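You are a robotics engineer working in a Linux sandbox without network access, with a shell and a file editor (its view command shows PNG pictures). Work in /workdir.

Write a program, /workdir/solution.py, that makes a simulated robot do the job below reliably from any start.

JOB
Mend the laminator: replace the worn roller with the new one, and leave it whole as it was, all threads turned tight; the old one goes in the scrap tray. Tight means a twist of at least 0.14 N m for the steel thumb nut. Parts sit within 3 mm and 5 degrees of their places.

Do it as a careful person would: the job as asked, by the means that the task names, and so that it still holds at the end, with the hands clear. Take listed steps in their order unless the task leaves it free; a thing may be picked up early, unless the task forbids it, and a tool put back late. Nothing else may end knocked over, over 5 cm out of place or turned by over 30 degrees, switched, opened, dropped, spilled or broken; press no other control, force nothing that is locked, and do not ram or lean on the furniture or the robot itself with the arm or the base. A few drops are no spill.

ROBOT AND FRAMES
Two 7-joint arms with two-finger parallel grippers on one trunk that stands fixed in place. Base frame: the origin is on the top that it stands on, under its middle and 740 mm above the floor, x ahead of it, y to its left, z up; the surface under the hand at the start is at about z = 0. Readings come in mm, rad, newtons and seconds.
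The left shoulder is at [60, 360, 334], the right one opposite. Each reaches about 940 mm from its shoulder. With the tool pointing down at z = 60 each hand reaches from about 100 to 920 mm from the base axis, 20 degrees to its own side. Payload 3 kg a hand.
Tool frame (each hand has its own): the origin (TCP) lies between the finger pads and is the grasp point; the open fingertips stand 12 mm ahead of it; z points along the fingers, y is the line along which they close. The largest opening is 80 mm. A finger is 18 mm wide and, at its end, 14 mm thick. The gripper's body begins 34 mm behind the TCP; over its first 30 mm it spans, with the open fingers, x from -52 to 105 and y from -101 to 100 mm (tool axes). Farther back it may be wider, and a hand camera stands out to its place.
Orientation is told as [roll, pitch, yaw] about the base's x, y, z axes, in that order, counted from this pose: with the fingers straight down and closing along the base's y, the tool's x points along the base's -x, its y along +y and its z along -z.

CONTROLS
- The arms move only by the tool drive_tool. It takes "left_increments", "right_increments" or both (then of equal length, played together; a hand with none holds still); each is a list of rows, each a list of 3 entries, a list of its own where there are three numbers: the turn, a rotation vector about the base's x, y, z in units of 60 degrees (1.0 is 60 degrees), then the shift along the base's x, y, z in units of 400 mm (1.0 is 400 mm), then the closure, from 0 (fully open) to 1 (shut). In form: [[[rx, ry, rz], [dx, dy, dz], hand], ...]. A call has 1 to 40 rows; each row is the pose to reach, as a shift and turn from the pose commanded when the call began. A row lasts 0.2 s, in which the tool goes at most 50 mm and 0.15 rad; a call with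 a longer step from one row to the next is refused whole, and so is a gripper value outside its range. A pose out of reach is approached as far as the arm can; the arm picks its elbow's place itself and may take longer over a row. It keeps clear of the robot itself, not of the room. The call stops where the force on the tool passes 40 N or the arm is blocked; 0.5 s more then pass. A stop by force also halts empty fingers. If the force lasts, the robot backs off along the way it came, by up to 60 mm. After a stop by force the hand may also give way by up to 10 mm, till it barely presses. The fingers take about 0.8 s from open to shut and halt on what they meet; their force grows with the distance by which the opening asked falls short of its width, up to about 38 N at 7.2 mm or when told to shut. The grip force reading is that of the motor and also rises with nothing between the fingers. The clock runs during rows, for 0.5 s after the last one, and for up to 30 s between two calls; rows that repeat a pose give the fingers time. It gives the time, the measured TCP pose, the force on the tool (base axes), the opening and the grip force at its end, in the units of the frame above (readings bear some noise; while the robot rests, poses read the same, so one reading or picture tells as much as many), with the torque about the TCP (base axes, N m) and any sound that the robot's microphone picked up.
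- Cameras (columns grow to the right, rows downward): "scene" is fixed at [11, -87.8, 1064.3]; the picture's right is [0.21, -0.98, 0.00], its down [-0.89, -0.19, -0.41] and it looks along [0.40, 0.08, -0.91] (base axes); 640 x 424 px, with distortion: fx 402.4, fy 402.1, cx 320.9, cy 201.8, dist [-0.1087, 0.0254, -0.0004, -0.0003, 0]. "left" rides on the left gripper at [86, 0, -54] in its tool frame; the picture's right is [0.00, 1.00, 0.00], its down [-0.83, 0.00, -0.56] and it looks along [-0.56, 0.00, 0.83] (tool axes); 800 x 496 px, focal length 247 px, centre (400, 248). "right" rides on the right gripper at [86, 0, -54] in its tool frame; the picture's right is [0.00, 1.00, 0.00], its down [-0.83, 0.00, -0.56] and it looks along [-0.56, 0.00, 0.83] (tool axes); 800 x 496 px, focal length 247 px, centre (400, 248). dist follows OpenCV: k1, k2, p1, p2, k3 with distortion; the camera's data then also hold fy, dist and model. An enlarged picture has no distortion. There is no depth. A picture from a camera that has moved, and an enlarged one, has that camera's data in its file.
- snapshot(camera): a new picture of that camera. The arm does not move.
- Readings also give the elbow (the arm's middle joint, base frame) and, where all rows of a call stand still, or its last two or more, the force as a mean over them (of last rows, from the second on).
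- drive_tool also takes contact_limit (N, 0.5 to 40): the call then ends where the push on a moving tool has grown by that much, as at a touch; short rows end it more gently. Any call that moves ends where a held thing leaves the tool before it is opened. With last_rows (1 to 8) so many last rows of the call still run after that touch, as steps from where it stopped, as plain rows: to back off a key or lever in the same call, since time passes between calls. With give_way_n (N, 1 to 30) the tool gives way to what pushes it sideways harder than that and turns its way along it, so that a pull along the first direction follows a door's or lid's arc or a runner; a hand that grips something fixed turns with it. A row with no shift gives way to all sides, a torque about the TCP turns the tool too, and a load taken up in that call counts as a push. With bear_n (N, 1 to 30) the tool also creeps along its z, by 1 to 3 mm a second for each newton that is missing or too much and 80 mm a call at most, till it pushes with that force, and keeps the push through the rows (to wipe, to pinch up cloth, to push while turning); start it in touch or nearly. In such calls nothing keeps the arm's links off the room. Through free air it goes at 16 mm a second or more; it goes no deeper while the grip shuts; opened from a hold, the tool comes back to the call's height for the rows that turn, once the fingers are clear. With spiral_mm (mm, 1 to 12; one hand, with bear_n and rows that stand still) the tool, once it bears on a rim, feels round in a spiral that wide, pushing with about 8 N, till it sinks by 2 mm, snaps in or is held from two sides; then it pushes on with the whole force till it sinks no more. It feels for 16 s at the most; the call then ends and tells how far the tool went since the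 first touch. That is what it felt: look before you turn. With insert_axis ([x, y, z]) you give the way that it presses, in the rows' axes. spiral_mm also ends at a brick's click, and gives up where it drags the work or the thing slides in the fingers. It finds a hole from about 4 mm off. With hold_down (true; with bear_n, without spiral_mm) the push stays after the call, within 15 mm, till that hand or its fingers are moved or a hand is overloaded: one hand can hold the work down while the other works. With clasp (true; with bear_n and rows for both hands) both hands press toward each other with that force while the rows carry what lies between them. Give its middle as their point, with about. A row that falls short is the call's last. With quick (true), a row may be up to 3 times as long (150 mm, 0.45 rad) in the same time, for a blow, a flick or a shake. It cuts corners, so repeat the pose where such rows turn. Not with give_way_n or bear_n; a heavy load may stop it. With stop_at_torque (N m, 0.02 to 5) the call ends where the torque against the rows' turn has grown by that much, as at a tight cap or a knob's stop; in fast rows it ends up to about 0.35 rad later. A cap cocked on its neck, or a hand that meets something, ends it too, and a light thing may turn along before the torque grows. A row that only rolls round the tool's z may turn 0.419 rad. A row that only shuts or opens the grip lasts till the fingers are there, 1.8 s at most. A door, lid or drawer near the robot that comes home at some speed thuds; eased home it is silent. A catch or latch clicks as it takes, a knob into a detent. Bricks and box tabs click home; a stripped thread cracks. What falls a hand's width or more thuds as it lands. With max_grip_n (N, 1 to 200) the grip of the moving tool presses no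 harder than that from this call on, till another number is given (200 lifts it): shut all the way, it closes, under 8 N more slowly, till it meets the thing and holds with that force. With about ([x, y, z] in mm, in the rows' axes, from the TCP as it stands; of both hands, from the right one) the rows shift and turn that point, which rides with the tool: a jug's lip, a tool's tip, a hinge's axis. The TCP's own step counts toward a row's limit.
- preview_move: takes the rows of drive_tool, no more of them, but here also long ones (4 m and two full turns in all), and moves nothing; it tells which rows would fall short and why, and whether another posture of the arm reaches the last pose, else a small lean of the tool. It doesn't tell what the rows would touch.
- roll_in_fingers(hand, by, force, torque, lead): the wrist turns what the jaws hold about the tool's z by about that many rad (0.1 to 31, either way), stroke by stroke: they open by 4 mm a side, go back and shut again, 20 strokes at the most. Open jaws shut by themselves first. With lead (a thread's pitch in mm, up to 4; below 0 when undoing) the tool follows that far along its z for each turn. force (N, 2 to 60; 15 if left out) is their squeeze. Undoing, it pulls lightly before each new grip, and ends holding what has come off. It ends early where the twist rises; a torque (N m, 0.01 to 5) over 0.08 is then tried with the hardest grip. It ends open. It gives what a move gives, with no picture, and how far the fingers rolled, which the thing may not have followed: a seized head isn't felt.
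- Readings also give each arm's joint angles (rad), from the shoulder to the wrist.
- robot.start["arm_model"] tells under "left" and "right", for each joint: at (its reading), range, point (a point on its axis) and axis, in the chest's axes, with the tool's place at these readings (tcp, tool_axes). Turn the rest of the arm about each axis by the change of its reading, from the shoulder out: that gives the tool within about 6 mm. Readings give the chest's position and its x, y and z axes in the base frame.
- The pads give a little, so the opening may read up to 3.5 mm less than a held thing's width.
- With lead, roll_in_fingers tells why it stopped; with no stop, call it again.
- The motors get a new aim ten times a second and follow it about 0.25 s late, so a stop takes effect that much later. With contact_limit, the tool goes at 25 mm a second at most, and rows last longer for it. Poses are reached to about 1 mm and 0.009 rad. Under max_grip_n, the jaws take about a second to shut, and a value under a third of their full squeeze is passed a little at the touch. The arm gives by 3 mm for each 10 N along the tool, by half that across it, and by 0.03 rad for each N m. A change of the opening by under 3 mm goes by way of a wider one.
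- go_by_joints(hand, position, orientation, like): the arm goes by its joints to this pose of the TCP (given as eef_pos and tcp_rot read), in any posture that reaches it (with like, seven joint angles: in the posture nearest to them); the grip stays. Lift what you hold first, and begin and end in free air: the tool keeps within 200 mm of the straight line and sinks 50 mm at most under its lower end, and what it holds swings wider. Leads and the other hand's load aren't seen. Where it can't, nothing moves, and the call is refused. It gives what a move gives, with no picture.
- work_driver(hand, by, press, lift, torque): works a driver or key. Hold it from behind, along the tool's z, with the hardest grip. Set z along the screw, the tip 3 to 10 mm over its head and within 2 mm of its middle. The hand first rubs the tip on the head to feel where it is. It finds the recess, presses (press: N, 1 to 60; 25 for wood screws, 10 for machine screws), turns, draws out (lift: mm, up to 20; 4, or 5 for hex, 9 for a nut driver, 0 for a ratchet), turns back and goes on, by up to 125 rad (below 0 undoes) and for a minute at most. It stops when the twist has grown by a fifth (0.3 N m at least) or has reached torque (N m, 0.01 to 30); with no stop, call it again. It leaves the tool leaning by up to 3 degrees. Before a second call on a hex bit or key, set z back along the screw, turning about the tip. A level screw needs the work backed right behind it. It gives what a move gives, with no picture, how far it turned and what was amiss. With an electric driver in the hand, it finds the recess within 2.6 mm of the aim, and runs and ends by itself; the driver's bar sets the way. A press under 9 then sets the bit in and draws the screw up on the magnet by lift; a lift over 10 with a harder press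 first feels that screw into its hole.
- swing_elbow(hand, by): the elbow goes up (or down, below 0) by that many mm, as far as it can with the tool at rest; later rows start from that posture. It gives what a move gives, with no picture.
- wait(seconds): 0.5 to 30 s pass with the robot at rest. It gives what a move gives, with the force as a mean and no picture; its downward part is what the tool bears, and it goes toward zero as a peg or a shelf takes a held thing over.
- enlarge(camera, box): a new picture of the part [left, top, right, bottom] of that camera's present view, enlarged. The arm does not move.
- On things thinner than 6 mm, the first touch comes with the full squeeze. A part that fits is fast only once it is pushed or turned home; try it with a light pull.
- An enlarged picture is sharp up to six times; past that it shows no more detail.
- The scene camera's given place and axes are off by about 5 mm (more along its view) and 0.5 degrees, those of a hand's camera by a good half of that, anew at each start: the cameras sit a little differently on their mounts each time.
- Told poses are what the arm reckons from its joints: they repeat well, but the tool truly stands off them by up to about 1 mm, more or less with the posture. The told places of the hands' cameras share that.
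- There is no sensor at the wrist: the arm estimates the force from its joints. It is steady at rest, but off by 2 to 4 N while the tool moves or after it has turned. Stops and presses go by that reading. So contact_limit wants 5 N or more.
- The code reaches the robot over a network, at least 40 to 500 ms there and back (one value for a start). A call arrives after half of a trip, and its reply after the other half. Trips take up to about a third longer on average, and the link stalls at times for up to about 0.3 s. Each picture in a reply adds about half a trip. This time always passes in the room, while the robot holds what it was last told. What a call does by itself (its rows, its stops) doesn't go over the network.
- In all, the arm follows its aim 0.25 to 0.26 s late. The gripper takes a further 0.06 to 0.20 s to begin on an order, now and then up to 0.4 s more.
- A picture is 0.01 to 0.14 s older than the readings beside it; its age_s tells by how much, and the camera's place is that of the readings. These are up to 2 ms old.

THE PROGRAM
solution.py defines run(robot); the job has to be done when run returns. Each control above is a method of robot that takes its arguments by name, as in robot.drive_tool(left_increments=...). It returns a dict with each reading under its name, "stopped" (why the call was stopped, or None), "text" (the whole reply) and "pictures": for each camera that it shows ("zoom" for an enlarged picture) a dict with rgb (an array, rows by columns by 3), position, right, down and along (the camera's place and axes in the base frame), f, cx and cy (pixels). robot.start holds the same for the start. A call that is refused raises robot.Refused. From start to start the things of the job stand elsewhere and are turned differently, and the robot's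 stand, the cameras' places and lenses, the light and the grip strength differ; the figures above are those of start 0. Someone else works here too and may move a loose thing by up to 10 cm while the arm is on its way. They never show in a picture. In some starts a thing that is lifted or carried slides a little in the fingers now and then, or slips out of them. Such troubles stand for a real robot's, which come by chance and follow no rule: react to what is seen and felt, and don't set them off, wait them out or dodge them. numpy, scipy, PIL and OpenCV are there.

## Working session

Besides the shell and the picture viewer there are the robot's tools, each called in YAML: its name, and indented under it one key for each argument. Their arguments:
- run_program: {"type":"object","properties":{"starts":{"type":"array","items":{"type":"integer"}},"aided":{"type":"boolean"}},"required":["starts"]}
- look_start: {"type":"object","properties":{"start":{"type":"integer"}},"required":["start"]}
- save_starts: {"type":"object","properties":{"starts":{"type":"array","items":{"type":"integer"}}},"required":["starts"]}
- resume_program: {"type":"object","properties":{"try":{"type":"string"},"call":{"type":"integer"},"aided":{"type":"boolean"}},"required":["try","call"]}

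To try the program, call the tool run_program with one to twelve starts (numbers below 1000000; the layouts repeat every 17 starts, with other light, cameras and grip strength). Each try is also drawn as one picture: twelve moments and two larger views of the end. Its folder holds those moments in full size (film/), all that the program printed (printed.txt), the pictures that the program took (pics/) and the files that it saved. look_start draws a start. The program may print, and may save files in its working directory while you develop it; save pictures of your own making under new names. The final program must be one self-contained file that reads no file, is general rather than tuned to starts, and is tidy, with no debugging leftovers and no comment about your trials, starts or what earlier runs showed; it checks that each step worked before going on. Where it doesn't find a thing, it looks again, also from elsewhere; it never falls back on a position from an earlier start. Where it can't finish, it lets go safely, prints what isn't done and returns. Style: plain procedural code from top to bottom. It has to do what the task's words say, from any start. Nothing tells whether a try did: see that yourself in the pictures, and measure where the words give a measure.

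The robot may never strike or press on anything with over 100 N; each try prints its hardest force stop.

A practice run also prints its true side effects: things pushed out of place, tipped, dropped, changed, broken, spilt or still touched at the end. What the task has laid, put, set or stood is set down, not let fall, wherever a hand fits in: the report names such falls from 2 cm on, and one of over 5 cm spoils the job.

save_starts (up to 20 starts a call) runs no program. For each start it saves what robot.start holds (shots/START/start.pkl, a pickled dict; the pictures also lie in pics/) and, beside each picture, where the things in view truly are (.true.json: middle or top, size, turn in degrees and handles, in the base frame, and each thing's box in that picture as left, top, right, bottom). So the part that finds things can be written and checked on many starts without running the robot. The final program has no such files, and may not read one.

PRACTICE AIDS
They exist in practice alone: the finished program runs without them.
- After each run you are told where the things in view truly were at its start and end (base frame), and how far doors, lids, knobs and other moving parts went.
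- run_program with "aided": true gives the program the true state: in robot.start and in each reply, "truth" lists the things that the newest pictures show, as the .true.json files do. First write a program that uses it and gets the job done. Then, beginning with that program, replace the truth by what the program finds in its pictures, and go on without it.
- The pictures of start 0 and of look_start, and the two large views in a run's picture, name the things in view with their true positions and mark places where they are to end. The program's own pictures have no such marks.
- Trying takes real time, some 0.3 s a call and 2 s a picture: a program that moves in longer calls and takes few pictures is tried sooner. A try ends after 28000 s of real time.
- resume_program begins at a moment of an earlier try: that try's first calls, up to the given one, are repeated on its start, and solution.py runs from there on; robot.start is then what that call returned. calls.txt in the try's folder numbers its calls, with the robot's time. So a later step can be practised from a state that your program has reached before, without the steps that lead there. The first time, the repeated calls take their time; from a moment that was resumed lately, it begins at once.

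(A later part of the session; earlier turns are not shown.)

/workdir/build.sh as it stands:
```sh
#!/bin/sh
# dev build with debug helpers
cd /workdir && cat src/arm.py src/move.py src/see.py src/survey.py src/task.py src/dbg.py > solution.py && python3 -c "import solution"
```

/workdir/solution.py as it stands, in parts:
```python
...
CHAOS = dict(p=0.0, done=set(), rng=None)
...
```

```bash
cd /workdir; cat src/dbg.py; cat tl.py; cat sub.py; ls; ls runs | tail -30
```

```text
np.set_printoptions(suppress=True, precision=2, linewidth=200)
def log(*a):
    with open('log.txt', 'a') as f: print(*a, file=f)
def short(r, skip='left_'):
    return '; '.join(l for l in r['text'].split('\n') if not l.startswith((skip, 'chest'))).replace('left_','').replace('right_','')
def tr(robot, names=('nut',), cam='scene'):
    out = []
    for t in robot.snapshot(camera=cam).get('truth', []):
        if any(n in t['name'] for n in names): print('   T', t['name'], t.get('centre'), t['yaw'], t.get('tilt'), t.get('foot_top_z')); out.append(t)
    return out
def proj(c, P):
    d = np.asarray(P, float) - c['position']
    z = d @ c['along']
    return np.stack([c['cx'] + c['f'] * (d @ c['right']) / z, c['cy'] + c['f'] * (d @ c['down']) / z], -1)
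def shot(robot, h, *zz):
    c = robot.snapshot(camera=h)['pictures'][h]
    for P, rad in zz:
        u = proj(c, P); r = rad * c['f'] / np.linalg.norm(np.array(P) - c['position'])
        box = [int(max(0, u[0] - r)), int(max(0, u[1] - r * .62)), int(min(c['rgb'].shape[1], u[0] + r)), int(min(c['rgb'].shape[0], u[1] + r * .62))]
        try: robot.enlarge(camera=h, box=box)
        except robot.Refused as e: print(e)
A = lambda *a: np.array(a, float)
rad = np.radians
TRUTH = {}
def fmt(t): return '%s %s y%s t%s z%s' % (t['name'][:6], [round(a) for a in t.get('centre', t.get('top'))], t['yaw'], t.get('tilt'), t.get('foot_top_z'))
def truth_of(name):
    key = 'nut' if 'nut' in name else {'tray': 'scrap', 'new roller': 'roller', 'bar': 'pressure'}.get(name, name)
    return '|T ' + '; '.join(fmt(t) for t in TRUTH.get('last', []) if (key in t['name'] if key == 'nut' else t['name'].startswith(key)))
def truth_now(robot):
    return '|T ' + '; '.join(fmt(t) for t in robot.snapshot(camera='scene').get('truth', []) if 'leaf' not in t['name']) if 'last' in TRUTH else ''
class spy:
    def __init__(self, robot): self.r, self.n = robot, 0
    def __getattr__(self, k):
        f = getattr(self.r, k)
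        if k in ('start', 'Refused'): return f
        def g(**a):
            try: r = f(**a)
            except self.r.Refused as e:
                self.why = str(e); self.n += 1; raise
            self.n += 1
            if k == 'enlarge': log('pic', self.n, 'zoom', 'w', None, a['camera'])
            if k == 'snapshot':
                if 'truth' in r: TRUTH['last'] = r['truth']
                log('pic', self.n, a['camera'], 'w', r.get(a['camera'] + '_width'))
            for kk, v in r.items():
                if 'sound' in kk and v: log('SOUND', self.n, v)
            return r
        return g

KINDS = dict(NUT=NUT, RIM=NUTS[1], HEAD=NUTS[2], BAR=BAR, ROLLER=ROLLER, WORN=WORN, TRAY=TRAY, MACHINE=MACHINE)
import pickle as _pk, io as _io, zlib as _zl, base64 as _b64
class _P(_pk.Pickler):
    def persistent_id(self, o): return next((k for k, v in KINDS.items() if v is o), None)
class _U(_pk.Unpickler):
    def persistent_load(self, k): return KINDS[k]
def dump(robot, thing, target):
    b = _io.BytesIO(); _P(b).dump({k: v for k, v in S.items() if k not in ('room', 'surroundings')})
    open('state_%03d.bin' % robot.n, 'wb').write(_zl.compress(b.getvalue()))
    log('BRING', robot.n, thing['name'], target); CHAOS['step'] = (thing['name'], target)
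def undump(blob):
    S.update(_U(_io.BytesIO(_zl.decompress(blob))).load())
    S['heights'] = np.maximum(S['heights'], POST_FOOT); S['frame'] = S['left']['frame']; S['room'] = distances(S['heights']); S['surroundings'] = distances(S['heights'] * (gap_to(S['frame'], MAP) > 15))

CHAOS = dict(p=0.0, done=set(), rng=None)
def chaos(robot, hand, stage):
    arm = S[hand]
    if not CHAOS['p'] or arm['holds'] is None: return
    if CHAOS['rng'] is None: CHAOS['rng'] = np.random.default_rng(int(robot.start['pictures']['scene']['rgb'].sum()))
    rng = CHAOS['rng']
    if CHAOS.get('step') in CHAOS['done'] or rng.random() > CHAOS['p'] * dict(lift=0.2, top=0.5, over=0.8)[stage]: return
    CHAOS['done'].add(CHAOS.get('step'))
    a = rng.uniform(0, 2 * np.pi)
    d = A(0, 0, rng.uniform(20, 45)) if stage == 'lift' else A(np.cos(a), np.sin(a), 0) * rng.uniform(10, 90)
    spin = 0 if stage == 'lift' else rng.uniform(-0.4, 0.4)
    w = 1 - (arm['width'] + 12) / 80
    rows = [[[0, 0, spin * k / 6], (d * k / 6 / 400).tolist(), 1 if k < 2 else w] for k in range(1, 7)]
    note(robot.drive_tool(**{hand + '_increments': rows}))
    note(robot.wait(seconds=1))
    glide(robot, hand, arm['p'] + 15 * UP)
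    jaws(robot, hand, 0)
    log('CHAOS', stage, arm['holds']['name'], arm['p'], arm['width'])
    raise Trouble('CHAOS %s %s' % (stage, arm['holds']['name']))
import json,glob,pickle,time,sys,os
for f in ('arm','move','see','survey','task','dbg'):
    if os.path.exists(f'src/{f}.py'): exec(open(f'src/{f}.py').read())
from lay import LAY
def load(f):
    c=json.load(open(f[:-4]+'.json')); c={k:(np.array(v) if isinstance(v,list) else v) for k,v in c.items()}
    c['rgb']=cv2.imread(f)[...,::-1].copy(); return c
def sample(c,P):
    u=proj(c,P).astype(np.float32)
    return cv2.remap(c['rgb'],u[...,0],u[...,1],cv2.INTER_LINEAR)
def survey_pics(d):
    return [load(sorted(glob.glob(f'{d}/pics/*_{h}.png'))[1]) for h in HANDS]
def start_of(d): return int(d.split('start')[-1])
def setup(d):
    read_arms(pickle.load(open(f'shots/{start_of(d)%17}/start.pkl','rb')))
    vs=[]
    for h,c in zip(HANDS,survey_pics(d)):
        S[h]['bench_tones']=np.zeros(3,np.float32); v=view_of(c,h)
        near=MAP[(MAP_X[:,0]>150)&(MAP_X[:,0]<450)][:,np.abs(MAP_Y[0])<450]
        S[h]['bench_tones']=np.median(tones_at(v,project(v,near)[0]),(0,1)).astype(np.float32)
        vs.append(view_of(c,h))
    return vs
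def draw(c,v,parts,p,R,im=None):
    im=c['rgb'][...,::-1].copy() if im is None else im
    for k,t in parts:
        for u in outline(v,k,p,R)[1]: cv2.circle(im,tuple(int(round(a*16)) for a in u),14,(0,255,0),-1,cv2.LINE_AA,4)
    return im
def yaw_err(R,y): return (np.degrees(heading(R[:,0]))-y+90)%180-90

CAM_AX=np.array([[0,1,0],[-0.8277,0,-0.5612],[-0.5612,0,0.8277]]).T
def view_of(c,h,w=80):
    R=np.array([c['right'],c['down'],c['along']]).T@np.linalg.inv(CAM_AX)
    S[h].update(R=R,p=c['position']-R@[86,0,-54],width=w)
    return as_view(c,h)
def show(c,v,things=(),sc=1):
    im=c['rgb'][...,::-1].copy()
    cs,_=cv2.findContours(v['open'],cv2.RETR_LIST,cv2.CHAIN_APPROX_NONE); cv2.drawContours(im,cs,-1,(0,0,255),1)
    im=cv2.resize(im,None,fx=sc,fy=sc,interpolation=cv2.INTER_CUBIC)
    for parts,p,R in things:
        for u in visible_outlines(v,parts,p,R)[1]: cv2.circle(im,tuple(int(round(((a+.5)*sc-.5)*16)) for a in u),14,(0,255,0),-1,cv2.LINE_AA,4)
    return im
import re
def events(d,*keys):
    """(picture file, hand, width, log line) for log lines that start with one of keys"""
    out=[]; last=None
    files=pics(d)
    n=-1
    for l in open(d+'/log.txt'):
        if l.startswith('pic '):
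            n+=1; a=l.split(); last=(files[n],a[2],float(a[4]) if a[4]!='None' else 80)
            assert a[2] in files[n]
        elif l.startswith(keys): out.append(last+(l.strip(),))
    return out
def nums(s): return np.array([float(x) for x in re.findall(r'-?\d+\.?\d*(?:e-?\d+)?',s)])
def restore(d):
    read_arms(pickle.load(open(f'shots/{start_of(d)%17}/start.pkl','rb')))
    L=[l for l in open(d+'/log.txt') if l.startswith('MOUNT')]
    if L:
        for l in L:
            h,v=l.split(None,2)[1:]; v=json.loads(v); S[h].update(mount=A(*v[0]),bench_tones=np.array(v[1],np.float32),frame=dict(kind=MACHINE,p=A(*v[2]),R=np.array(v[3])))
        return
    cache=d+'/cal.pkl'
    if not os.path.exists(cache):
        vs=setup(d); P=A(*LAY[start_of(d)%17]['pressure bar'][0]); S['frame']=dict(kind=MACHINE,p=P,R=rot_z(-np.pi/2)); o={}
        for h in HANDS:
            views=[view_of(load(f),h) for f in sorted(glob.glob(f'{d}/pics/*_{h}.png'))[3:7]]
            m,fr,n=fit_mount(views,np.array([nut_pixels(v) for v in views])); o[h]=dict(mount=m,frame=dict(p=fr['p'],R=fr['R']),bench_tones=S[h]['bench_tones'])
        pickle.dump(o,open(cache,'wb'))
    for h,v in pickle.load(open(cache,'rb')).items(): S[h].update(v)
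def log(*a): pass
def state(d,n):
    S.clear(); undump(open(f'{d}/state_{n:03d}.bin','rb').read())
def thing(name): return next(t for t in S['things'] if t['name'].startswith(name))
def pics(d): return sorted((f for f in glob.glob(d+'/pics/*.png') if not os.path.basename(f).startswith('000')),key=lambda f:int(os.path.basename(f).split('_')[0]))
def brings(d): return [l.split() for l in open(d+'/log.txt') if l.startswith('BRING')]
def parked(d,n):
    """the two parked pictures that follow BRING n"""
    k=0
    for l in open(d+'/log.txt'):
        k+=l.startswith('pic ')
        if l.startswith('BRING %d '%n): return [load(f) for f in pics(d)[k:k+2]]
def sub(f,*pairs):
    s=open(f).read()
    for a,b in pairs:
        assert s.count(a)==1,(f,a,s.count(a))
        s=s.replace(a,b)
    open(f,'w').write(s)
def swap(f,name,new):
    import re
    s=open(f).read(); m=re.search(r'^def %s\(.*?(?=^\S)'%name,s+'\nX',re.S|re.M); assert m,name
    tail=s[m.end():]
    open(f,'w').write(s[:m.start()]+(new.strip('\n')+('\n\n\n' if tail else '\n') if new.strip() else '')+tail)
build.sh
kin.py
lay.py
lib0.py
m.png
m0.py
mont.py
nutset.py
o11.txt
old
pics
runs
shots
solution.py
src
start0
sub.py
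t1.py
t10.py
t11.py
t12.py
t13.py
t14.py
t15.py
t16.py
t17.py
t18.py
t19.py
t2.py
t20.py
t21.py
t22.py
t23.py
t24.py
t25.py
t26.py
t27.py
t28.py
t29.py
t3.py
t30.py
t31.py
t32.py
t33.py
t34.py
t35.py
t36.py
t4.py
t5.py
t6.py
t7.py
t8.py
t9.py
tl.py
v
025_start36
025_start37
025_start38
025_start39
025_start43
026_start0
027_start0
027_start1
027_start10
027_start11
027_start2
027_start3
027_start4
027_start5
027_start6
027_start7
027_start8
027_start9
028_start0
028_start10
028_start11
028_start12
028_start13
028_start14
028_start3
028_start4
028_start5
028_start6
028_start7
028_start9
```

```bash
cd /workdir; ./build.sh; tail -3 solution.py | cut -c1-100; grep -c "CHAOS\['p'\] = " solution.py; cp -r src old/src_029
```

```text
    jaws(robot, hand, 0)
    log('CHAOS', stage, arm['holds']['name'], arm['p'], arm['width'])
    raise Trouble('CHAOS %s %s' % (stage, arm['holds']['name']))
0
```

run_program:
  starts: [100,101,102,103,104,105,106,107,108,109,110,111]

```text
start 100: the program ran to its end; ended at 4266 s after 1308 calls; force stops 0; side effects: np nut1 on the floor; picture: runs/029_start100/film.png
truly, at the start (base frame, mm): roller middle [341.0, -396.0, 19.0], turned -58.0 degrees; pressure bar middle [319.0, -30.0, 101.0], turned -90.0 degrees; steel thumb nut middle [319.0, 68.0, 117.0], turned -90.0 degrees; steel thumb nut middle [319.0, -128.0, 117.0], turned -90.0 degrees; worn roller middle [319.0, -30.0, 75.0], turned -90.0 degrees; scrap top [268.0, 237.0, 4.0], turned -73.0 degrees; leaflet middle [551.0, 10.0, 133.0], turned -105.0 degrees
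truly, at the end (base frame, mm): roller middle [341.0, -396.0, 19.0], turned -58.0 degrees; pressure bar middle [319.0, -30.0, 101.0], turned -90.0 degrees; steel thumb nut middle [433.0, 312.0, 9.0], turned 156.0 degrees; worn roller middle [319.0, -30.0, 75.0], turned -90.0 degrees; scrap top [268.0, 237.0, 4.0], turned -73.0 degrees
Trying again: the right arm found no clear way
While clearing the hands: the right arm found no clear way
While clearing the hands: the right arm found no clear way
While clearing the hands: the right arm found no clear way
Trying again: the left arm was stopped on its way: stopped (left hand): the held thing left the tool; the commanded pose is now the measured one
Trying again: the left arm found no clear way
Trying again: the left arm found no clear way
Trying again: the left arm found no clear way
Trying again: the left arm found no clear way
Trying again: the second nut is not where it was
Trying again: the left arm found no clear way
Trying again: the left arm found no clear way
Trying again: the left arm found no clear way
Stopped: the second nut could not be brought to the bench. Not done: second nut to the bench, bar to the bench, worn roller to the tray, new roller to the seat, bar to the seat, first nut to the seat, second nut to the seat, worn roller to the tray.

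start 101: the program ran to its end; ended at 1248 s after 328 calls; force stops 0; side effects: none; picture: runs/029_start101/film.png
truly, at the start (base frame, mm): roller middle [340.0, -419.0, 19.0], turned -50.0 degrees; pressure bar middle [319.0, -130.0, 101.0], turned -90.0 degrees; steel thumb nut middle [319.0, -32.0, 117.0], turned -90.0 degrees; steel thumb nut middle [319.0, -228.0, 117.0], turned -90.0 degrees; worn roller middle [319.0, -130.0, 75.0], turned -90.0 degrees; scrap top [175.0, 128.0, 4.0], turned -75.0 degrees; leaflet middle [623.0, -182.0, 133.0], turned -94.0 degrees
truly, at the end (base frame, mm): roller middle [319.0, -131.0, 75.0], turned -90.0 degrees; pressure bar middle [318.0, -129.0, 101.0], turned -90.0 degrees; steel thumb nut middle [319.0, -32.0, 117.0], turned -4.0 degrees; steel thumb nut middle [319.0, -228.0, 117.0], turned -76.0 degrees; worn roller middle [169.0, 140.0, 23.0], turned -75.0 degrees; scrap top [175.0, 128.0, 4.0], turned -75.0 degrees
Done.

start 102: the program ran to its end; ended at 1558 s after 371 calls; force stops 0; side effects: none; picture: runs/029_start102/film.png
truly, at the start (base frame, mm): roller middle [291.0, -353.0, 19.0], turned -47.0 degrees; pressure bar middle [319.0, -80.0, 101.0], turned -90.0 degrees; steel thumb nut middle [319.0, 18.0, 117.0], turned -90.0 degrees; steel thumb nut middle [319.0, -178.0, 117.0], turned -90.0 degrees; worn roller middle [319.0, -80.0, 75.0], turned -90.0 degrees; scrap top [226.0, 176.0, 4.0], turned -113.0 degrees; leaflet middle [637.0, -111.0, 133.0], turned -98.0 degrees
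truly, at the end (base frame, mm): roller middle [319.0, -80.0, 75.0], turned 90.0 degrees; pressure bar middle [320.0, -79.0, 101.0], turned -90.0 degrees; steel thumb nut middle [319.0, 18.0, 117.0], turned -136.0 degrees; steel thumb nut middle [319.0, -178.0, 117.0], turned -106.0 degrees; worn roller middle [224.0, 166.0, 23.0], turned -113.0 degrees; scrap top [226.0, 177.0, 4.0], turned -113.0 degrees
Trying again: the first nut stands a twist of only 0.12 N m
Done.

start 103: the program ran to its end; ended at 1509 s after 541 calls; force stops 0; side effects: none; picture: runs/029_start103/film.png
truly, at the start (base frame, mm): roller middle [152.0, 13.0, 19.0], turned 87.0 degrees; pressure bar middle [319.0, 70.0, 101.0], turned -90.0 degrees; steel thumb nut middle [319.0, 168.0, 117.0], turned -90.0 degrees; steel thumb nut middle [319.0, -28.0, 117.0], turned -90.0 degrees; worn roller middle [319.0, 70.0, 75.0], turned -90.0 degrees; scrap top [233.0, 291.0, 4.0], turned -119.0 degrees; leaflet middle [608.0, 92.0, 133.0], turned -107.0 degrees; scrap tray middle [233.0, 291.0, 18.0], turned -119.0 degrees
truly, at the end (base frame, mm): roller middle [319.0, 70.0, 75.0], turned -90.0 degrees; pressure bar middle [319.0, 71.0, 101.0], turned -91.0 degrees; steel thumb nut middle [319.0, 168.0, 117.0], turned 135.0 degrees; steel thumb nut middle [319.0, -28.0, 117.0], turned -92.0 degrees; worn roller middle [230.0, 273.0, 23.0], turned 61.0 degrees; scrap top [235.0, 290.0, 4.0], turned -119.0 degrees
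Trying again: the left arm found no clear way
Trying again: the left arm found no clear way
Trying again: the left arm found no clear way
Trying again: the fingers did not get down round the new roller
Done.

start 104: the program ran to its end; ended at 1337 s after 352 calls; force stops 1, the hardest at 40 N; side effects: none; picture: runs/029_start104/film.png
truly, at the start (base frame, mm): roller middle [162.0, -67.0, 19.0], turned 85.0 degrees; pressure bar middle [319.0, -30.0, 101.0], turned -90.0 degrees; steel thumb nut middle [319.0, 68.0, 117.0], turned -90.0 degrees; steel thumb nut middle [319.0, -128.0, 117.0], turned -90.0 degrees; worn roller middle [319.0, -30.0, 75.0], turned -90.0 degrees; scrap top [249.0, 175.0, 4.0], turned 16.0 degrees; leaflet middle [549.0, 42.0, 133.0], turned -90.0 degrees
truly, at the end (base frame, mm): roller middle [319.0, -30.0, 75.0], turned 90.0 degrees; pressure bar middle [319.0, -31.0, 101.0], turned -90.0 degrees; steel thumb nut middle [319.0, 68.0, 117.0], turned -138.0 degrees; steel thumb nut middle [319.0, -128.0, 117.0], turned -61.0 degrees; worn roller middle [237.0, 172.0, 23.0], turned 16.0 degrees; scrap top [248.0, 176.0, 4.0], turned 16.0 degrees
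Trying again: the right arm found no clear way
While clearing the hands: the right arm found no clear way
Trying again: the bar is not between the fingers
Done.

start 105: the program ran to its end; ended at 1217 s after 338 calls; force stops 1, the hardest at 40 N; side effects: none; picture: runs/029_start105/film.png
truly, at the start (base frame, mm): roller middle [306.0, -397.0, 19.0], turned 162.0 degrees; pressure bar middle [319.0, -130.0, 101.0], turned -90.0 degrees; steel thumb nut middle [319.0, -32.0, 117.0], turned -90.0 degrees; steel thumb nut middle [319.0, -228.0, 117.0], turned -90.0 degrees; worn roller middle [319.0, -130.0, 75.0], turned -90.0 degrees; scrap top [198.0, 149.0, 4.0], turned -56.0 degrees; leaflet middle [607.0, -126.0, 133.0], turned -108.0 degrees
truly, at the end (base frame, mm): roller middle [319.0, -130.0, 75.0], turned -90.0 degrees; pressure bar middle [320.0, -131.0, 101.0], turned -90.0 degrees; steel thumb nut middle [319.0, -32.0, 117.0], turned -137.0 degrees; steel thumb nut middle [319.0, -228.0, 117.0], turned -46.0 degrees; worn roller middle [208.0, 139.0, 23.0], turned -56.0 degrees; scrap top [198.0, 150.0, 4.0], turned -56.0 degrees
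Done.

start 106: the program ran to its end; ended at 1518 s after 393 calls; force stops 0; side effects: none; picture: runs/029_start106/film.png
truly, at the start (base frame, mm): roller middle [113.0, -184.0, 19.0], turned -59.0 degrees; pressure bar middle [269.0, -180.0, 101.0], turned -90.0 degrees; steel thumb nut middle [269.0, -82.0, 117.0], turned -90.0 degrees; steel thumb nut middle [269.0, -278.0, 117.0], turned -90.0 degrees; worn roller middle [269.0, -180.0, 75.0], turned -90.0 degrees; scrap top [159.0, 122.0, 4.0], turned -91.0 degrees; leaflet middle [479.0, -152.0, 133.0], turned -76.0 degrees
truly, at the end (base frame, mm): roller middle [269.0, -180.0, 75.0], turned 90.0 degrees; pressure bar middle [269.0, -179.0, 101.0], turned -90.0 degrees; steel thumb nut middle [269.0, -82.0, 117.0], turned -51.0 degrees; steel thumb nut middle [269.0, -278.0, 117.0], turned -171.0 degrees; worn roller middle [159.0, 123.0, 23.0], turned 89.0 degrees; scrap top [159.0, 122.0, 4.0], turned -91.0 degrees
Trying again: the left hand fell short: stopped in row 2 (left hand): the force on the tool changed by as much as was asked; the commanded pose now lies on the row's line, as far along as the tool got
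Trying again: the left hand fell short: stopped in row 8 (left hand): the held thing left the tool; the commanded pose is now the measured one
Done.

start 107: the program ran to its end; ended at 1262 s after 332 calls; force stops 0; side effects: none; picture: runs/029_start107/film.png
truly, at the start (base frame, mm): roller middle [323.0, -496.0, 19.0], turned 79.0 degrees; pressure bar middle [319.0, -130.0, 101.0], turned -90.0 degrees; steel thumb nut middle [319.0, -32.0, 117.0], turned -90.0 degrees; steel thumb nut middle [319.0, -228.0, 117.0], turned -90.0 degrees; worn roller middle [319.0, -130.0, 75.0], turned -90.0 degrees; scrap top [228.0, 185.0, 4.0], turned -123.0 degrees; leaflet middle [557.0, -131.0, 133.0], turned -94.0 degrees
truly, at the end (base frame, mm): roller middle [319.0, -130.0, 75.0], turned -90.0 degrees; pressure bar middle [319.0, -130.0, 101.0], turned -91.0 degrees; steel thumb nut middle [319.0, -32.0, 117.0], turned 36.0 degrees; steel thumb nut middle [319.0, -228.0, 117.0], turned -166.0 degrees; worn roller middle [220.0, 171.0, 23.0], turned 58.0 degrees; scrap top [228.0, 186.0, 4.0], turned -123.0 degrees
Done.

start 108: the program ran to its end; ended at 1355 s after 407 calls; force stops 0; side effects: none; picture: runs/029_start108/film.png
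truly, at the start (base frame, mm): roller middle [449.0, -271.0, 19.0], turned -38.0 degrees; pressure bar middle [319.0, 20.0, 101.0], turned -90.0 degrees; steel thumb nut middle [319.0, 118.0, 117.0], turned -90.0 degrees; steel thumb nut middle [319.0, -78.0, 117.0], turned -90.0 degrees; worn roller middle [319.0, 20.0, 75.0], turned -90.0 degrees; scrap top [314.0, 338.0, 4.0], turned -81.0 degrees; leaflet middle [583.0, 58.0, 133.0], turned -107.0 degrees; scrap tray middle [314.0, 338.0, 18.0], turned -81.0 degrees
truly, at the end (base frame, mm): roller middle [319.0, 20.0, 75.0], turned 90.0 degrees; pressure bar middle [319.0, 20.0, 101.0], turned -91.0 degrees; steel thumb nut middle [319.0, 118.0, 117.0], turned 86.0 degrees; steel thumb nut middle [319.0, -78.0, 117.0], turned -136.0 degrees; worn roller middle [311.0, 355.0, 23.0], turned 100.0 degrees; scrap top [312.0, 339.0, 4.0], turned -80.0 degrees
Trying again: the new roller does not sit in its place
Done.

start 109: the program ran to its end; ended at 1602 s after 377 calls; force stops 0; side effects: none; picture: runs/029_start109/film.png
truly, at the start (base frame, mm): roller middle [434.0, -286.0, 19.0], turned 51.0 degrees; pressure bar middle [319.0, -30.0, 101.0], turned -90.0 degrees; steel thumb nut middle [319.0, 68.0, 117.0], turned -90.0 degrees; steel thumb nut middle [319.0, -128.0, 117.0], turned -90.0 degrees; worn roller middle [319.0, -30.0, 75.0], turned -90.0 degrees; scrap top [261.0, 275.0, 4.0], turned -78.0 degrees; leaflet middle [526.0, 80.0, 133.0], turned -100.0 degrees
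truly, at the end (base frame, mm): roller middle [319.0, -30.0, 75.0], turned 90.0 degrees; pressure bar middle [319.0, -31.0, 101.0], turned -91.0 degrees; steel thumb nut middle [319.0, 68.0, 117.0], turned 157.0 degrees; steel thumb nut middle [319.0, -128.0, 117.0], turned -136.0 degrees; worn roller middle [263.0, 260.0, 23.0], turned -77.0 degrees; scrap top [261.0, 275.0, 4.0], turned -78.0 degrees
Trying again: the right arm found no clear way
While clearing the hands: the right arm found no clear way
While clearing the hands: the right arm found no clear way
While clearing the hands: the right arm found no clear way
Trying again: the left hand fell short: stopped in row 2 (left hand): the force on the tool changed by as much as was asked; the commanded pose now lies on the row's line, as far along as the tool got
Done.

start 110: the program ran to its end; ended at 1510 s after 446 calls; force stops 0; side effects: none; picture: runs/029_start110/film.png
truly, at the start (base frame, mm): roller middle [422.0, -224.0, 19.0], turned -130.0 degrees; pressure bar middle [319.0, 70.0, 101.0], turned -90.0 degrees; steel thumb nut middle [319.0, 168.0, 117.0], turned -90.0 degrees; steel thumb nut middle [319.0, -28.0, 117.0], turned -90.0 degrees; worn roller middle [319.0, 70.0, 75.0], turned -90.0 degrees; scrap top [261.0, 347.0, 4.0], turned -93.0 degrees; leaflet middle [524.0, 178.0, 133.0], turned -98.0 degrees; scrap tray middle [261.0, 347.0, 18.0], turned -93.0 degrees
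truly, at the end (base frame, mm): roller middle [319.0, 70.0, 75.0], turned -90.0 degrees; pressure bar middle [319.0, 71.0, 101.0], turned -90.0 degrees; steel thumb nut middle [319.0, 168.0, 117.0], turned -136.0 degrees; steel thumb nut middle [319.0, -28.0, 117.0], turned 38.0 degrees; worn roller middle [270.0, 331.0, 23.0], turned 87.0 degrees; scrap top [265.0, 347.0, 4.0], turned -93.0 degrees
Trying again: the left arm was stopped on its way: stopped (left hand): the held thing left the tool; the commanded pose is now the measured one
Trying again: the worn roller was not brought down
While clearing the hands: the worn roller was not brought down
Trying again: the left arm found no clear way
Done.

start 111: the program ran to its end; ended at 1443 s after 405 calls; force stops 1, the hardest at 40 N; side effects: none; picture: runs/029_start111/film.png
truly, at the start (base frame, mm): roller middle [228.0, -471.0, 19.0], turned 140.0 degrees; pressure bar middle [319.0, -230.0, 101.0], turned -90.0 degrees; steel thumb nut middle [319.0, -132.0, 117.0], turned -90.0 degrees; steel thumb nut middle [319.0, -328.0, 117.0], turned -90.0 degrees; worn roller middle [319.0, -230.0, 75.0], turned -90.0 degrees; scrap top [240.0, 42.0, 4.0], turned -79.0 degrees; leaflet middle [634.0, -337.0, 133.0], turned -91.0 degrees
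truly, at the end (base frame, mm): roller middle [319.0, -230.0, 75.0], turned -90.0 degrees; pressure bar middle [319.0, -229.0, 101.0], turned -91.0 degrees; steel thumb nut middle [319.0, -132.0, 117.0], turned 90.0 degrees; steel thumb nut middle [319.0, -328.0, 117.0], turned -76.0 degrees; worn roller middle [243.0, 28.0, 23.0], turned -79.0 degrees; scrap top [240.0, 41.0, 4.0], turned -79.0 degrees
Trying again: the fingers did not get down round the new roller
Trying again: the fingers did not get down round the new roller
Done.
```

```bash
cd /workdir; d=runs/029_start100; grep -v "^pic\|^glimpse\|^level\|^odd\|^MOUNT\|^mount" $d/log.txt | awk '/BRING/{n++} n>=2' | head -90 | cut -c1-260
```

```text
BRING 82 first nut bench
STEP first nut bench [0.36 3.19] [0. 0.] left
hop left [440.53 240.08 391.25] [ 0.03 -0.27  0.24  2.15  0.06  1.61 -0.61] dq 0.02 None 381.6
hop left [411.06 138.66 270.73] [ 0.44 -0.22  0.12  2.45  0.03  1.09 -1.19] dq 0.01 None 383.2
hop left [318.24  68.5  174.  ] [ 0.85 -0.18 -0.    2.75 -0.    0.57 -1.77] dq 0.01 None 384.9
glide left [318.24  68.5  174.  ] -> [318.   68.5 174.6] F [-0.8  1.  -0.9] w 48.1 [ 0.84 -0.18  0.01  2.75  0.    0.58 -1.77] {} None [] 386.3
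glide left [318.24  68.5  123.  ] -> [318.6  68.7 123.1] F [-0.3 -1.7  1.4] w 48.1 [ 0.83 -0.02  0.01  2.76 -0.    0.41 -1.76] {'contact_limit': 12} None [] 389.0
on stud support 0.98 [0.47 0.03 8.01] [0.36 0.2  6.6 ] |T 
glide left [318.24  68.5  131.01] -> [318.4  68.8 131.2] F [-1.1 -1.2  0.2] w 48.1 [ 0.83 -0.05  0.01  2.77 -0.    0.42 -1.77] {} None [] 390.5
roll left [318.6  68.6 138.3] 29.4 -7.679 it has come off its thread and is still held 432.6
glide left None -> [318.6  68.6 138.1] F [ 0.63 -1.19  0.78] w 29.1 [ 0.54 -0.07  0.32  2.77  0.06  0.44  1.68] {'max_grip_n': 200} None [] 433.4
glide left [318.6  68.6 146.1] -> [318.5  68.9 146. ] F [ 0.1  0.6 -0.7] w 29.1 [ 0.55 -0.1   0.32  2.77  0.07  0.46  1.67] {'contact_limit': 15} None [] 434.5
glide left [318.6  68.6 174. ] -> [318.7  68.3 174.3] F [ 0.2  1.1 -2.8] w 29.1 [ 0.56 -0.19  0.31  2.76  0.11  0.56  1.64] {} None [] 436.0
hop left [399.54 176.28 131.26] [ 0.39 -0.06  0.11  2.78  0.07  0.41  0.88] dq 0.04 None 441.9
hop left [431.59 312.    87.1 ] [ 0.22  0.08 -0.08  2.8   0.02  0.27  0.11] dq 0.02 None 443.8
in hand first nut support 1.00 [431.33 312.2   78.12] moved [ 0.6  -0.32  2.48] [0. 0. 0.] |T 
glide left [432.19 312.32  89.58] -> [432.2 312.   89. ] F [-0.4  1.1 -0.6] w 29.1 [ 0.23  0.07 -0.1   2.8   0.02  0.27  0.12] {} None [] 445.3
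glide left [432.19 312.32  17.08] -> [432.4 312.1  17.7] F [-0.2 -0.7 -1. ] w 29.1 [0.15 0.34 0.   2.74 0.12 0.05 0.03] {'contact_limit': 8} None [] 448.8
glide left None -> [432.4 312.1  17.3] F [-0.35 -0.75 -0.66] w 48.1 [0.15 0.35 0.   2.74 0.12 0.05 0.03] {} None [] 449.9
glide left [432.4 312.1  89.3] -> [432.1 312.1  89.7] F [ 0.5  0.8 -1.9] w 48.1 [ 0.2   0.07 -0.07  2.8   0.04  0.27  0.09] {} None [] 451.6
glide left None -> [432.1 312.1  89.5] F [ 0.23 -0.02 -1.51] w 80.0 [ 0.2   0.07 -0.07  2.8   0.04  0.27  0.09] {} None [] 452.8
hop left [484.25 308.64 195.46] [ 0.15 -0.05 -0.04  2.49  0.04  0.89  0.08] dq 0.04 None 458.0
hop left [477.59 316.27 348.4 ] [ 0.09 -0.17 -0.01  2.17  0.04  1.5   0.07] dq 0.07 None 459.7
hop left [400. 330. 520.] [ 0.04 -0.29  0.02  1.86  0.04  2.12  0.07] dq 0.04 None 461.4
BRING 110 second nut bench
STEP second nut bench [0.15 2.36] [0. 0.] left
hop left [405.39 164.47 498.36] [ 0.38 -0.27  0.11  1.89  0.02  1.87  0.42] dq 0.01 None 465.3
hop left [327.03  -4.03 484.06] [ 0.68 -0.25  0.24  1.92  0.    1.62  0.75] dq 0.02 None 466.7
hop left [351.4  -84.64 329.47] [ 0.76 -0.    0.25  2.06 -0.05  1.16  0.69] dq 0.07 None 468.2
hop left [ 318.83 -127.49  174.  ] [ 0.83  0.24  0.25  2.21 -0.09  0.7   0.63] dq 0.01 None 469.7
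glide left [ 318.83 -127.49  174.  ] -> [ 319.1 -127.2  174.2] F [-0.3 -0.9 -0.4] w 48.1 [ 0.81  0.24  0.27  2.21 -0.09  0.7   0.62] {} None [] 471.0
glide left [ 318.83 -127.49  123.  ] -> [ 318.1 -127.6  122.8] F [-0.5 -0.5  1.8] w 48.1 [ 0.83  0.35  0.24  2.22 -0.15  0.59  0.68] {'contact_limit': 12} None [] 473.8
on stud support 0.92 [-0.26  0.23  0.51] [-0.73 -0.11  6.3 ] |T 
glide left [ 318.83 -127.49  123.51] -> [ 319.3 -127.7  123.3] F [0.7 0.3 1.2] w 48.1 [ 0.83  0.35  0.24  2.21 -0.15  0.59  0.67] {} None [] 475.1
roll left [ 318.8 -127.8  127. ] 45.8 -14.329 None 547.6
on stud support 0.99 [-0.14 -0.06  3.31] [-0.03 -0.31 10.5 ] |T 
glide left [ 318.83 -127.49  126.31] -> [ 318.7 -127.8  127. ] F [0.4 1.4 0.6] w 47.9 [ 1.63  0.39 -0.54  2.21  0.34  0.62  2.08] {} None [] 549.5
roll left [ 319.2 -127.6  129.2] 44.8 -15.708 None 625.1
on stud support 0.97 [ 0.1  -0.09  6.5 ] [ 0.37 -0.11 12.7 ] |T 
glide left [ 318.83 -127.49  129.5 ] -> [ 319.3 -127.5  130.3] F [ 1.6  1.1 -0.3] w 47.9 [ 1.66  0.39 -0.56  2.2   0.35  0.64  2.07] {} None [] 626.5
roll left [ 319.3 -126.9  136. ] 28.9 -9.425 it has come off its thread and is still held 672.0
glide left None -> [ 319.2 -126.9  135.7] F [ 0.05  0.86 -0.99] w 28.7 [ 1.68  0.38 -0.59  2.21  0.34  0.65  2.08] {'max_grip_n': 200} None [] 672.9
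glide left [ 319.2 -126.9  143.7] -> [ 319.2 -126.8  145.1] F [ 0.5  0.9 -0.7] w 28.7 [ 1.72  0.36 -0.63  2.21  0.34  0.67  2.08] {'contact_limit': 15} None [] 674.0
glide left [ 319.2 -126.9  174. ] -> [ 319.4 -126.8  174. ] F [ 0.1  0.3 -0.4] w 28.7 [ 1.87  0.34 -0.79  2.2   0.35  0.74  2.07] {} None [] 675.5
hop left [ 283.04 -182.63  167.01] [ 1.7   0.42 -0.57  2.02  0.43  0.86  1.23] dq 0.05 None 681.5
hop left [ 237.48 -233.4   160.94] [ 1.54  0.5  -0.35  1.85  0.5   0.98  0.39] dq 0.01 stopped (left hand): the held thing left the tool; the commanded pose is now the measured one 683.7
TROUBLE the left arm was stopped on its way: stopped (left hand): the held thing left the tool; the commanded pose is now the measured one 
glide left None -> [ 238.5 -232.1  160.8] F [ 0.35 -0.2   0.5 ] w 18.1 [ 1.55  0.5  -0.36  1.85  0.51  0.98  0.39] {} None [] 686.0
glide left [ 238.5 -232.1  174. ] -> [ 238.5 -232.5  173.8] F [ 0.3 -0.2  1. ] w 18.1 [ 1.55  0.48 -0.36  1.85  0.49  1.    0.41] {} None [] 686.9
glide left None -> [ 238.6 -232.5  173.7] F [0.35 0.19 1.05] w 79.8 [ 1.55  0.48 -0.36  1.85  0.49  1.    0.41] {} None [] 688.5
hop left [ 318.67 -145.35  368.18] [ 1.37  0.05 -0.32  1.92  0.14  1.2   0.11] dq 0.01 None 690.4
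hop left [377.96  18.61 528.86] [ 1.2  -0.38 -0.27  1.99 -0.2   1.4  -0.18] dq 0.04 None 692.7
hop left [425.81 183.08 512.08] [ 0.95 -0.36 -0.4   1.92 -0.12  1.76  0.03] dq 0.04 None 694.1
hop left [400. 330. 520.] [ 0.7  -0.34 -0.52  1.86 -0.04  2.12  0.24] dq 0.02 None 695.5
BRING 140 second nut bench
no spot second nut |T 
hop left [428.9  186.11 503.67] [ 0.5  -0.32 -0.05  1.94 -0.01  1.74 -0.94] dq 0.01 None 759.7
hop left [414.25  33.99 475.5 ] [ 0.32 -0.3   0.4   2.02  0.01  1.36 -2.12] dq 0.02 None 762.2
hop left [ 380.57 -107.48  373.55] [ 0.2  -0.09  0.81  2.09 -0.21  0.95 -2.35] dq 0.05 None 763.7
REFUSED left [ 0.25 -0.08  0.77  2.08 -0.22  0.96 -2.35] [ 0.08  0.13  1.22  2.16 -0.43  0.53 -2.59] it found no way there; nothing moved
hop left [ 322.15 -175.7   338.91] [ 0.16  0.02  0.99  2.12 -0.33  0.74 -2.47] dq 0.16 None 765.0
REFUSED left [ 0.33  0.02  0.83  2.12 -0.33  0.75 -2.47] [ 0.08  0.13  1.22  2.16 -0.43  0.53 -2.59] it found no way there; nothing moved
hop left [ 282.6  -205.99  328.39] [ 0.2   0.07  1.03  2.14 -0.38  0.64 -2.53] dq 0.03 None 766.3
REFUSED left [ 0.23  0.07  1.    2.14 -0.38  0.64 -2.52] [ 0.08  0.13  1.22  2.16 -0.43  0.53 -2.59] it found no way there; nothing moved
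hop left [ 257.79 -221.3   329.29] [ 0.58  0.13  0.74  2.01 -0.5   0.86 -1.98] dq 0.02 None 768.3
hop left [ 238.5 -232.1  330. ] [ 0.93  0.2   0.49  1.89 -0.62  1.09 -1.44] dq 0.03 None 769.9
no spot second nut |T 
hop left [ 323.43 -123.78  355.29] [ 0.81  0.05  0.36  1.95 -0.34  1.27 -0.61] dq 0.03 None 804.9
hop left [356.15 -21.8  385.6 ] [ 0.72 -0.1   0.21  2.01 -0.06  1.44  0.2 ] dq 0.08 None 806.9
hop left [400. 330. 520.] [ 0.28 -0.29 -0.18  1.86  0.01  2.12  0.13] dq 0.04 None 808.6
hop left [381.84 200.35 490.99] [ 0.68 -0.47 -0.21  2.1   0.02  1.74  0.73] dq 0.02 None 810.7
hop left [307.04  79.18 470.83] [ 1.12 -0.66 -0.27  2.34  0.02  1.36  1.34] dq 0.05 None 812.4
hop left [225.75 -20.59 403.31] [ 1.43 -0.46 -0.36  2.34  0.19  1.27  1.25] dq 0.04 None 813.8
hop left [118.5 -82.1 330. ] [ 1.75 -0.26 -0.45  2.35  0.35  1.17  1.16] dq 0.01 None 815.2
no spot second nut |T 
hop left [265.13 -26.28 398.69] [ 1.37 -0.39 -0.36  2.29  0.19  1.24  0.82] dq 0.05 None 853.2
hop left [378.15  86.49 468.47] [ 0.99 -0.52 -0.29  2.24  0.04  1.31  0.48] dq 0.04 None 854.8
hop left [411.69 207.41 485.09] [ 0.85 -0.43 -0.4   2.05 -0.    1.72  0.36] dq 0.01 None 856.2
hop left [400. 330. 520.] [ 0.7  -0.34 -0.52  1.86 -0.04  2.12  0.24] dq 0.02 None 857.6
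hop right [ 420.66 -133.75  427.94] [ 0.17 -0.09  0.38  1.87  0.02  1.86  0.03] dq 0.00 None 860.2
hop right [298.5  67.9 330. ] [ 0.59  0.13  0.5   1.89 -0.04  1.59  0.05] dq 0.00 None 861.8
no spot second nut |T 
hop right [ 400. -330.  520.] [ 0.04 -0.29  0.02  1.86  0.04  2.12  0.07] dq 0.04 None 897.6
hop right [ 370.58 -451.84  427.82] [-0.08 -0.42 -0.12  2.21 -0.12  1.83 -0.13] dq 0.01 None 900.2
hop right [ 298.5 -532.1  330. ] [-0.24 -0.55 -0.22  2.56 -0.29  1.54 -0.33] dq 0.00 None 901.6
no spot second nut |T 
hop right [ 370.9  -451.81  428.24] [-0.1  -0.42 -0.1   2.21 -0.12  1.83 -0.13] dq 0.01 None 936.9
hop right [ 400. -330.  520.] [ 0.04 -0.29  0.02  1.86  0.04  2.12  0.07] dq 0.05 None 938.5
hop right [ 351.71 -126.35  422.31] [ 0.39 -0.32  0.14  2.15  0.25  1.73  0.44] dq 0.01 None 940.4
hop right [200.   0. 330.] [ 0.79 -0.36  0.21  2.43  0.46  1.35  0.81] dq 0.02 None 941.9
```

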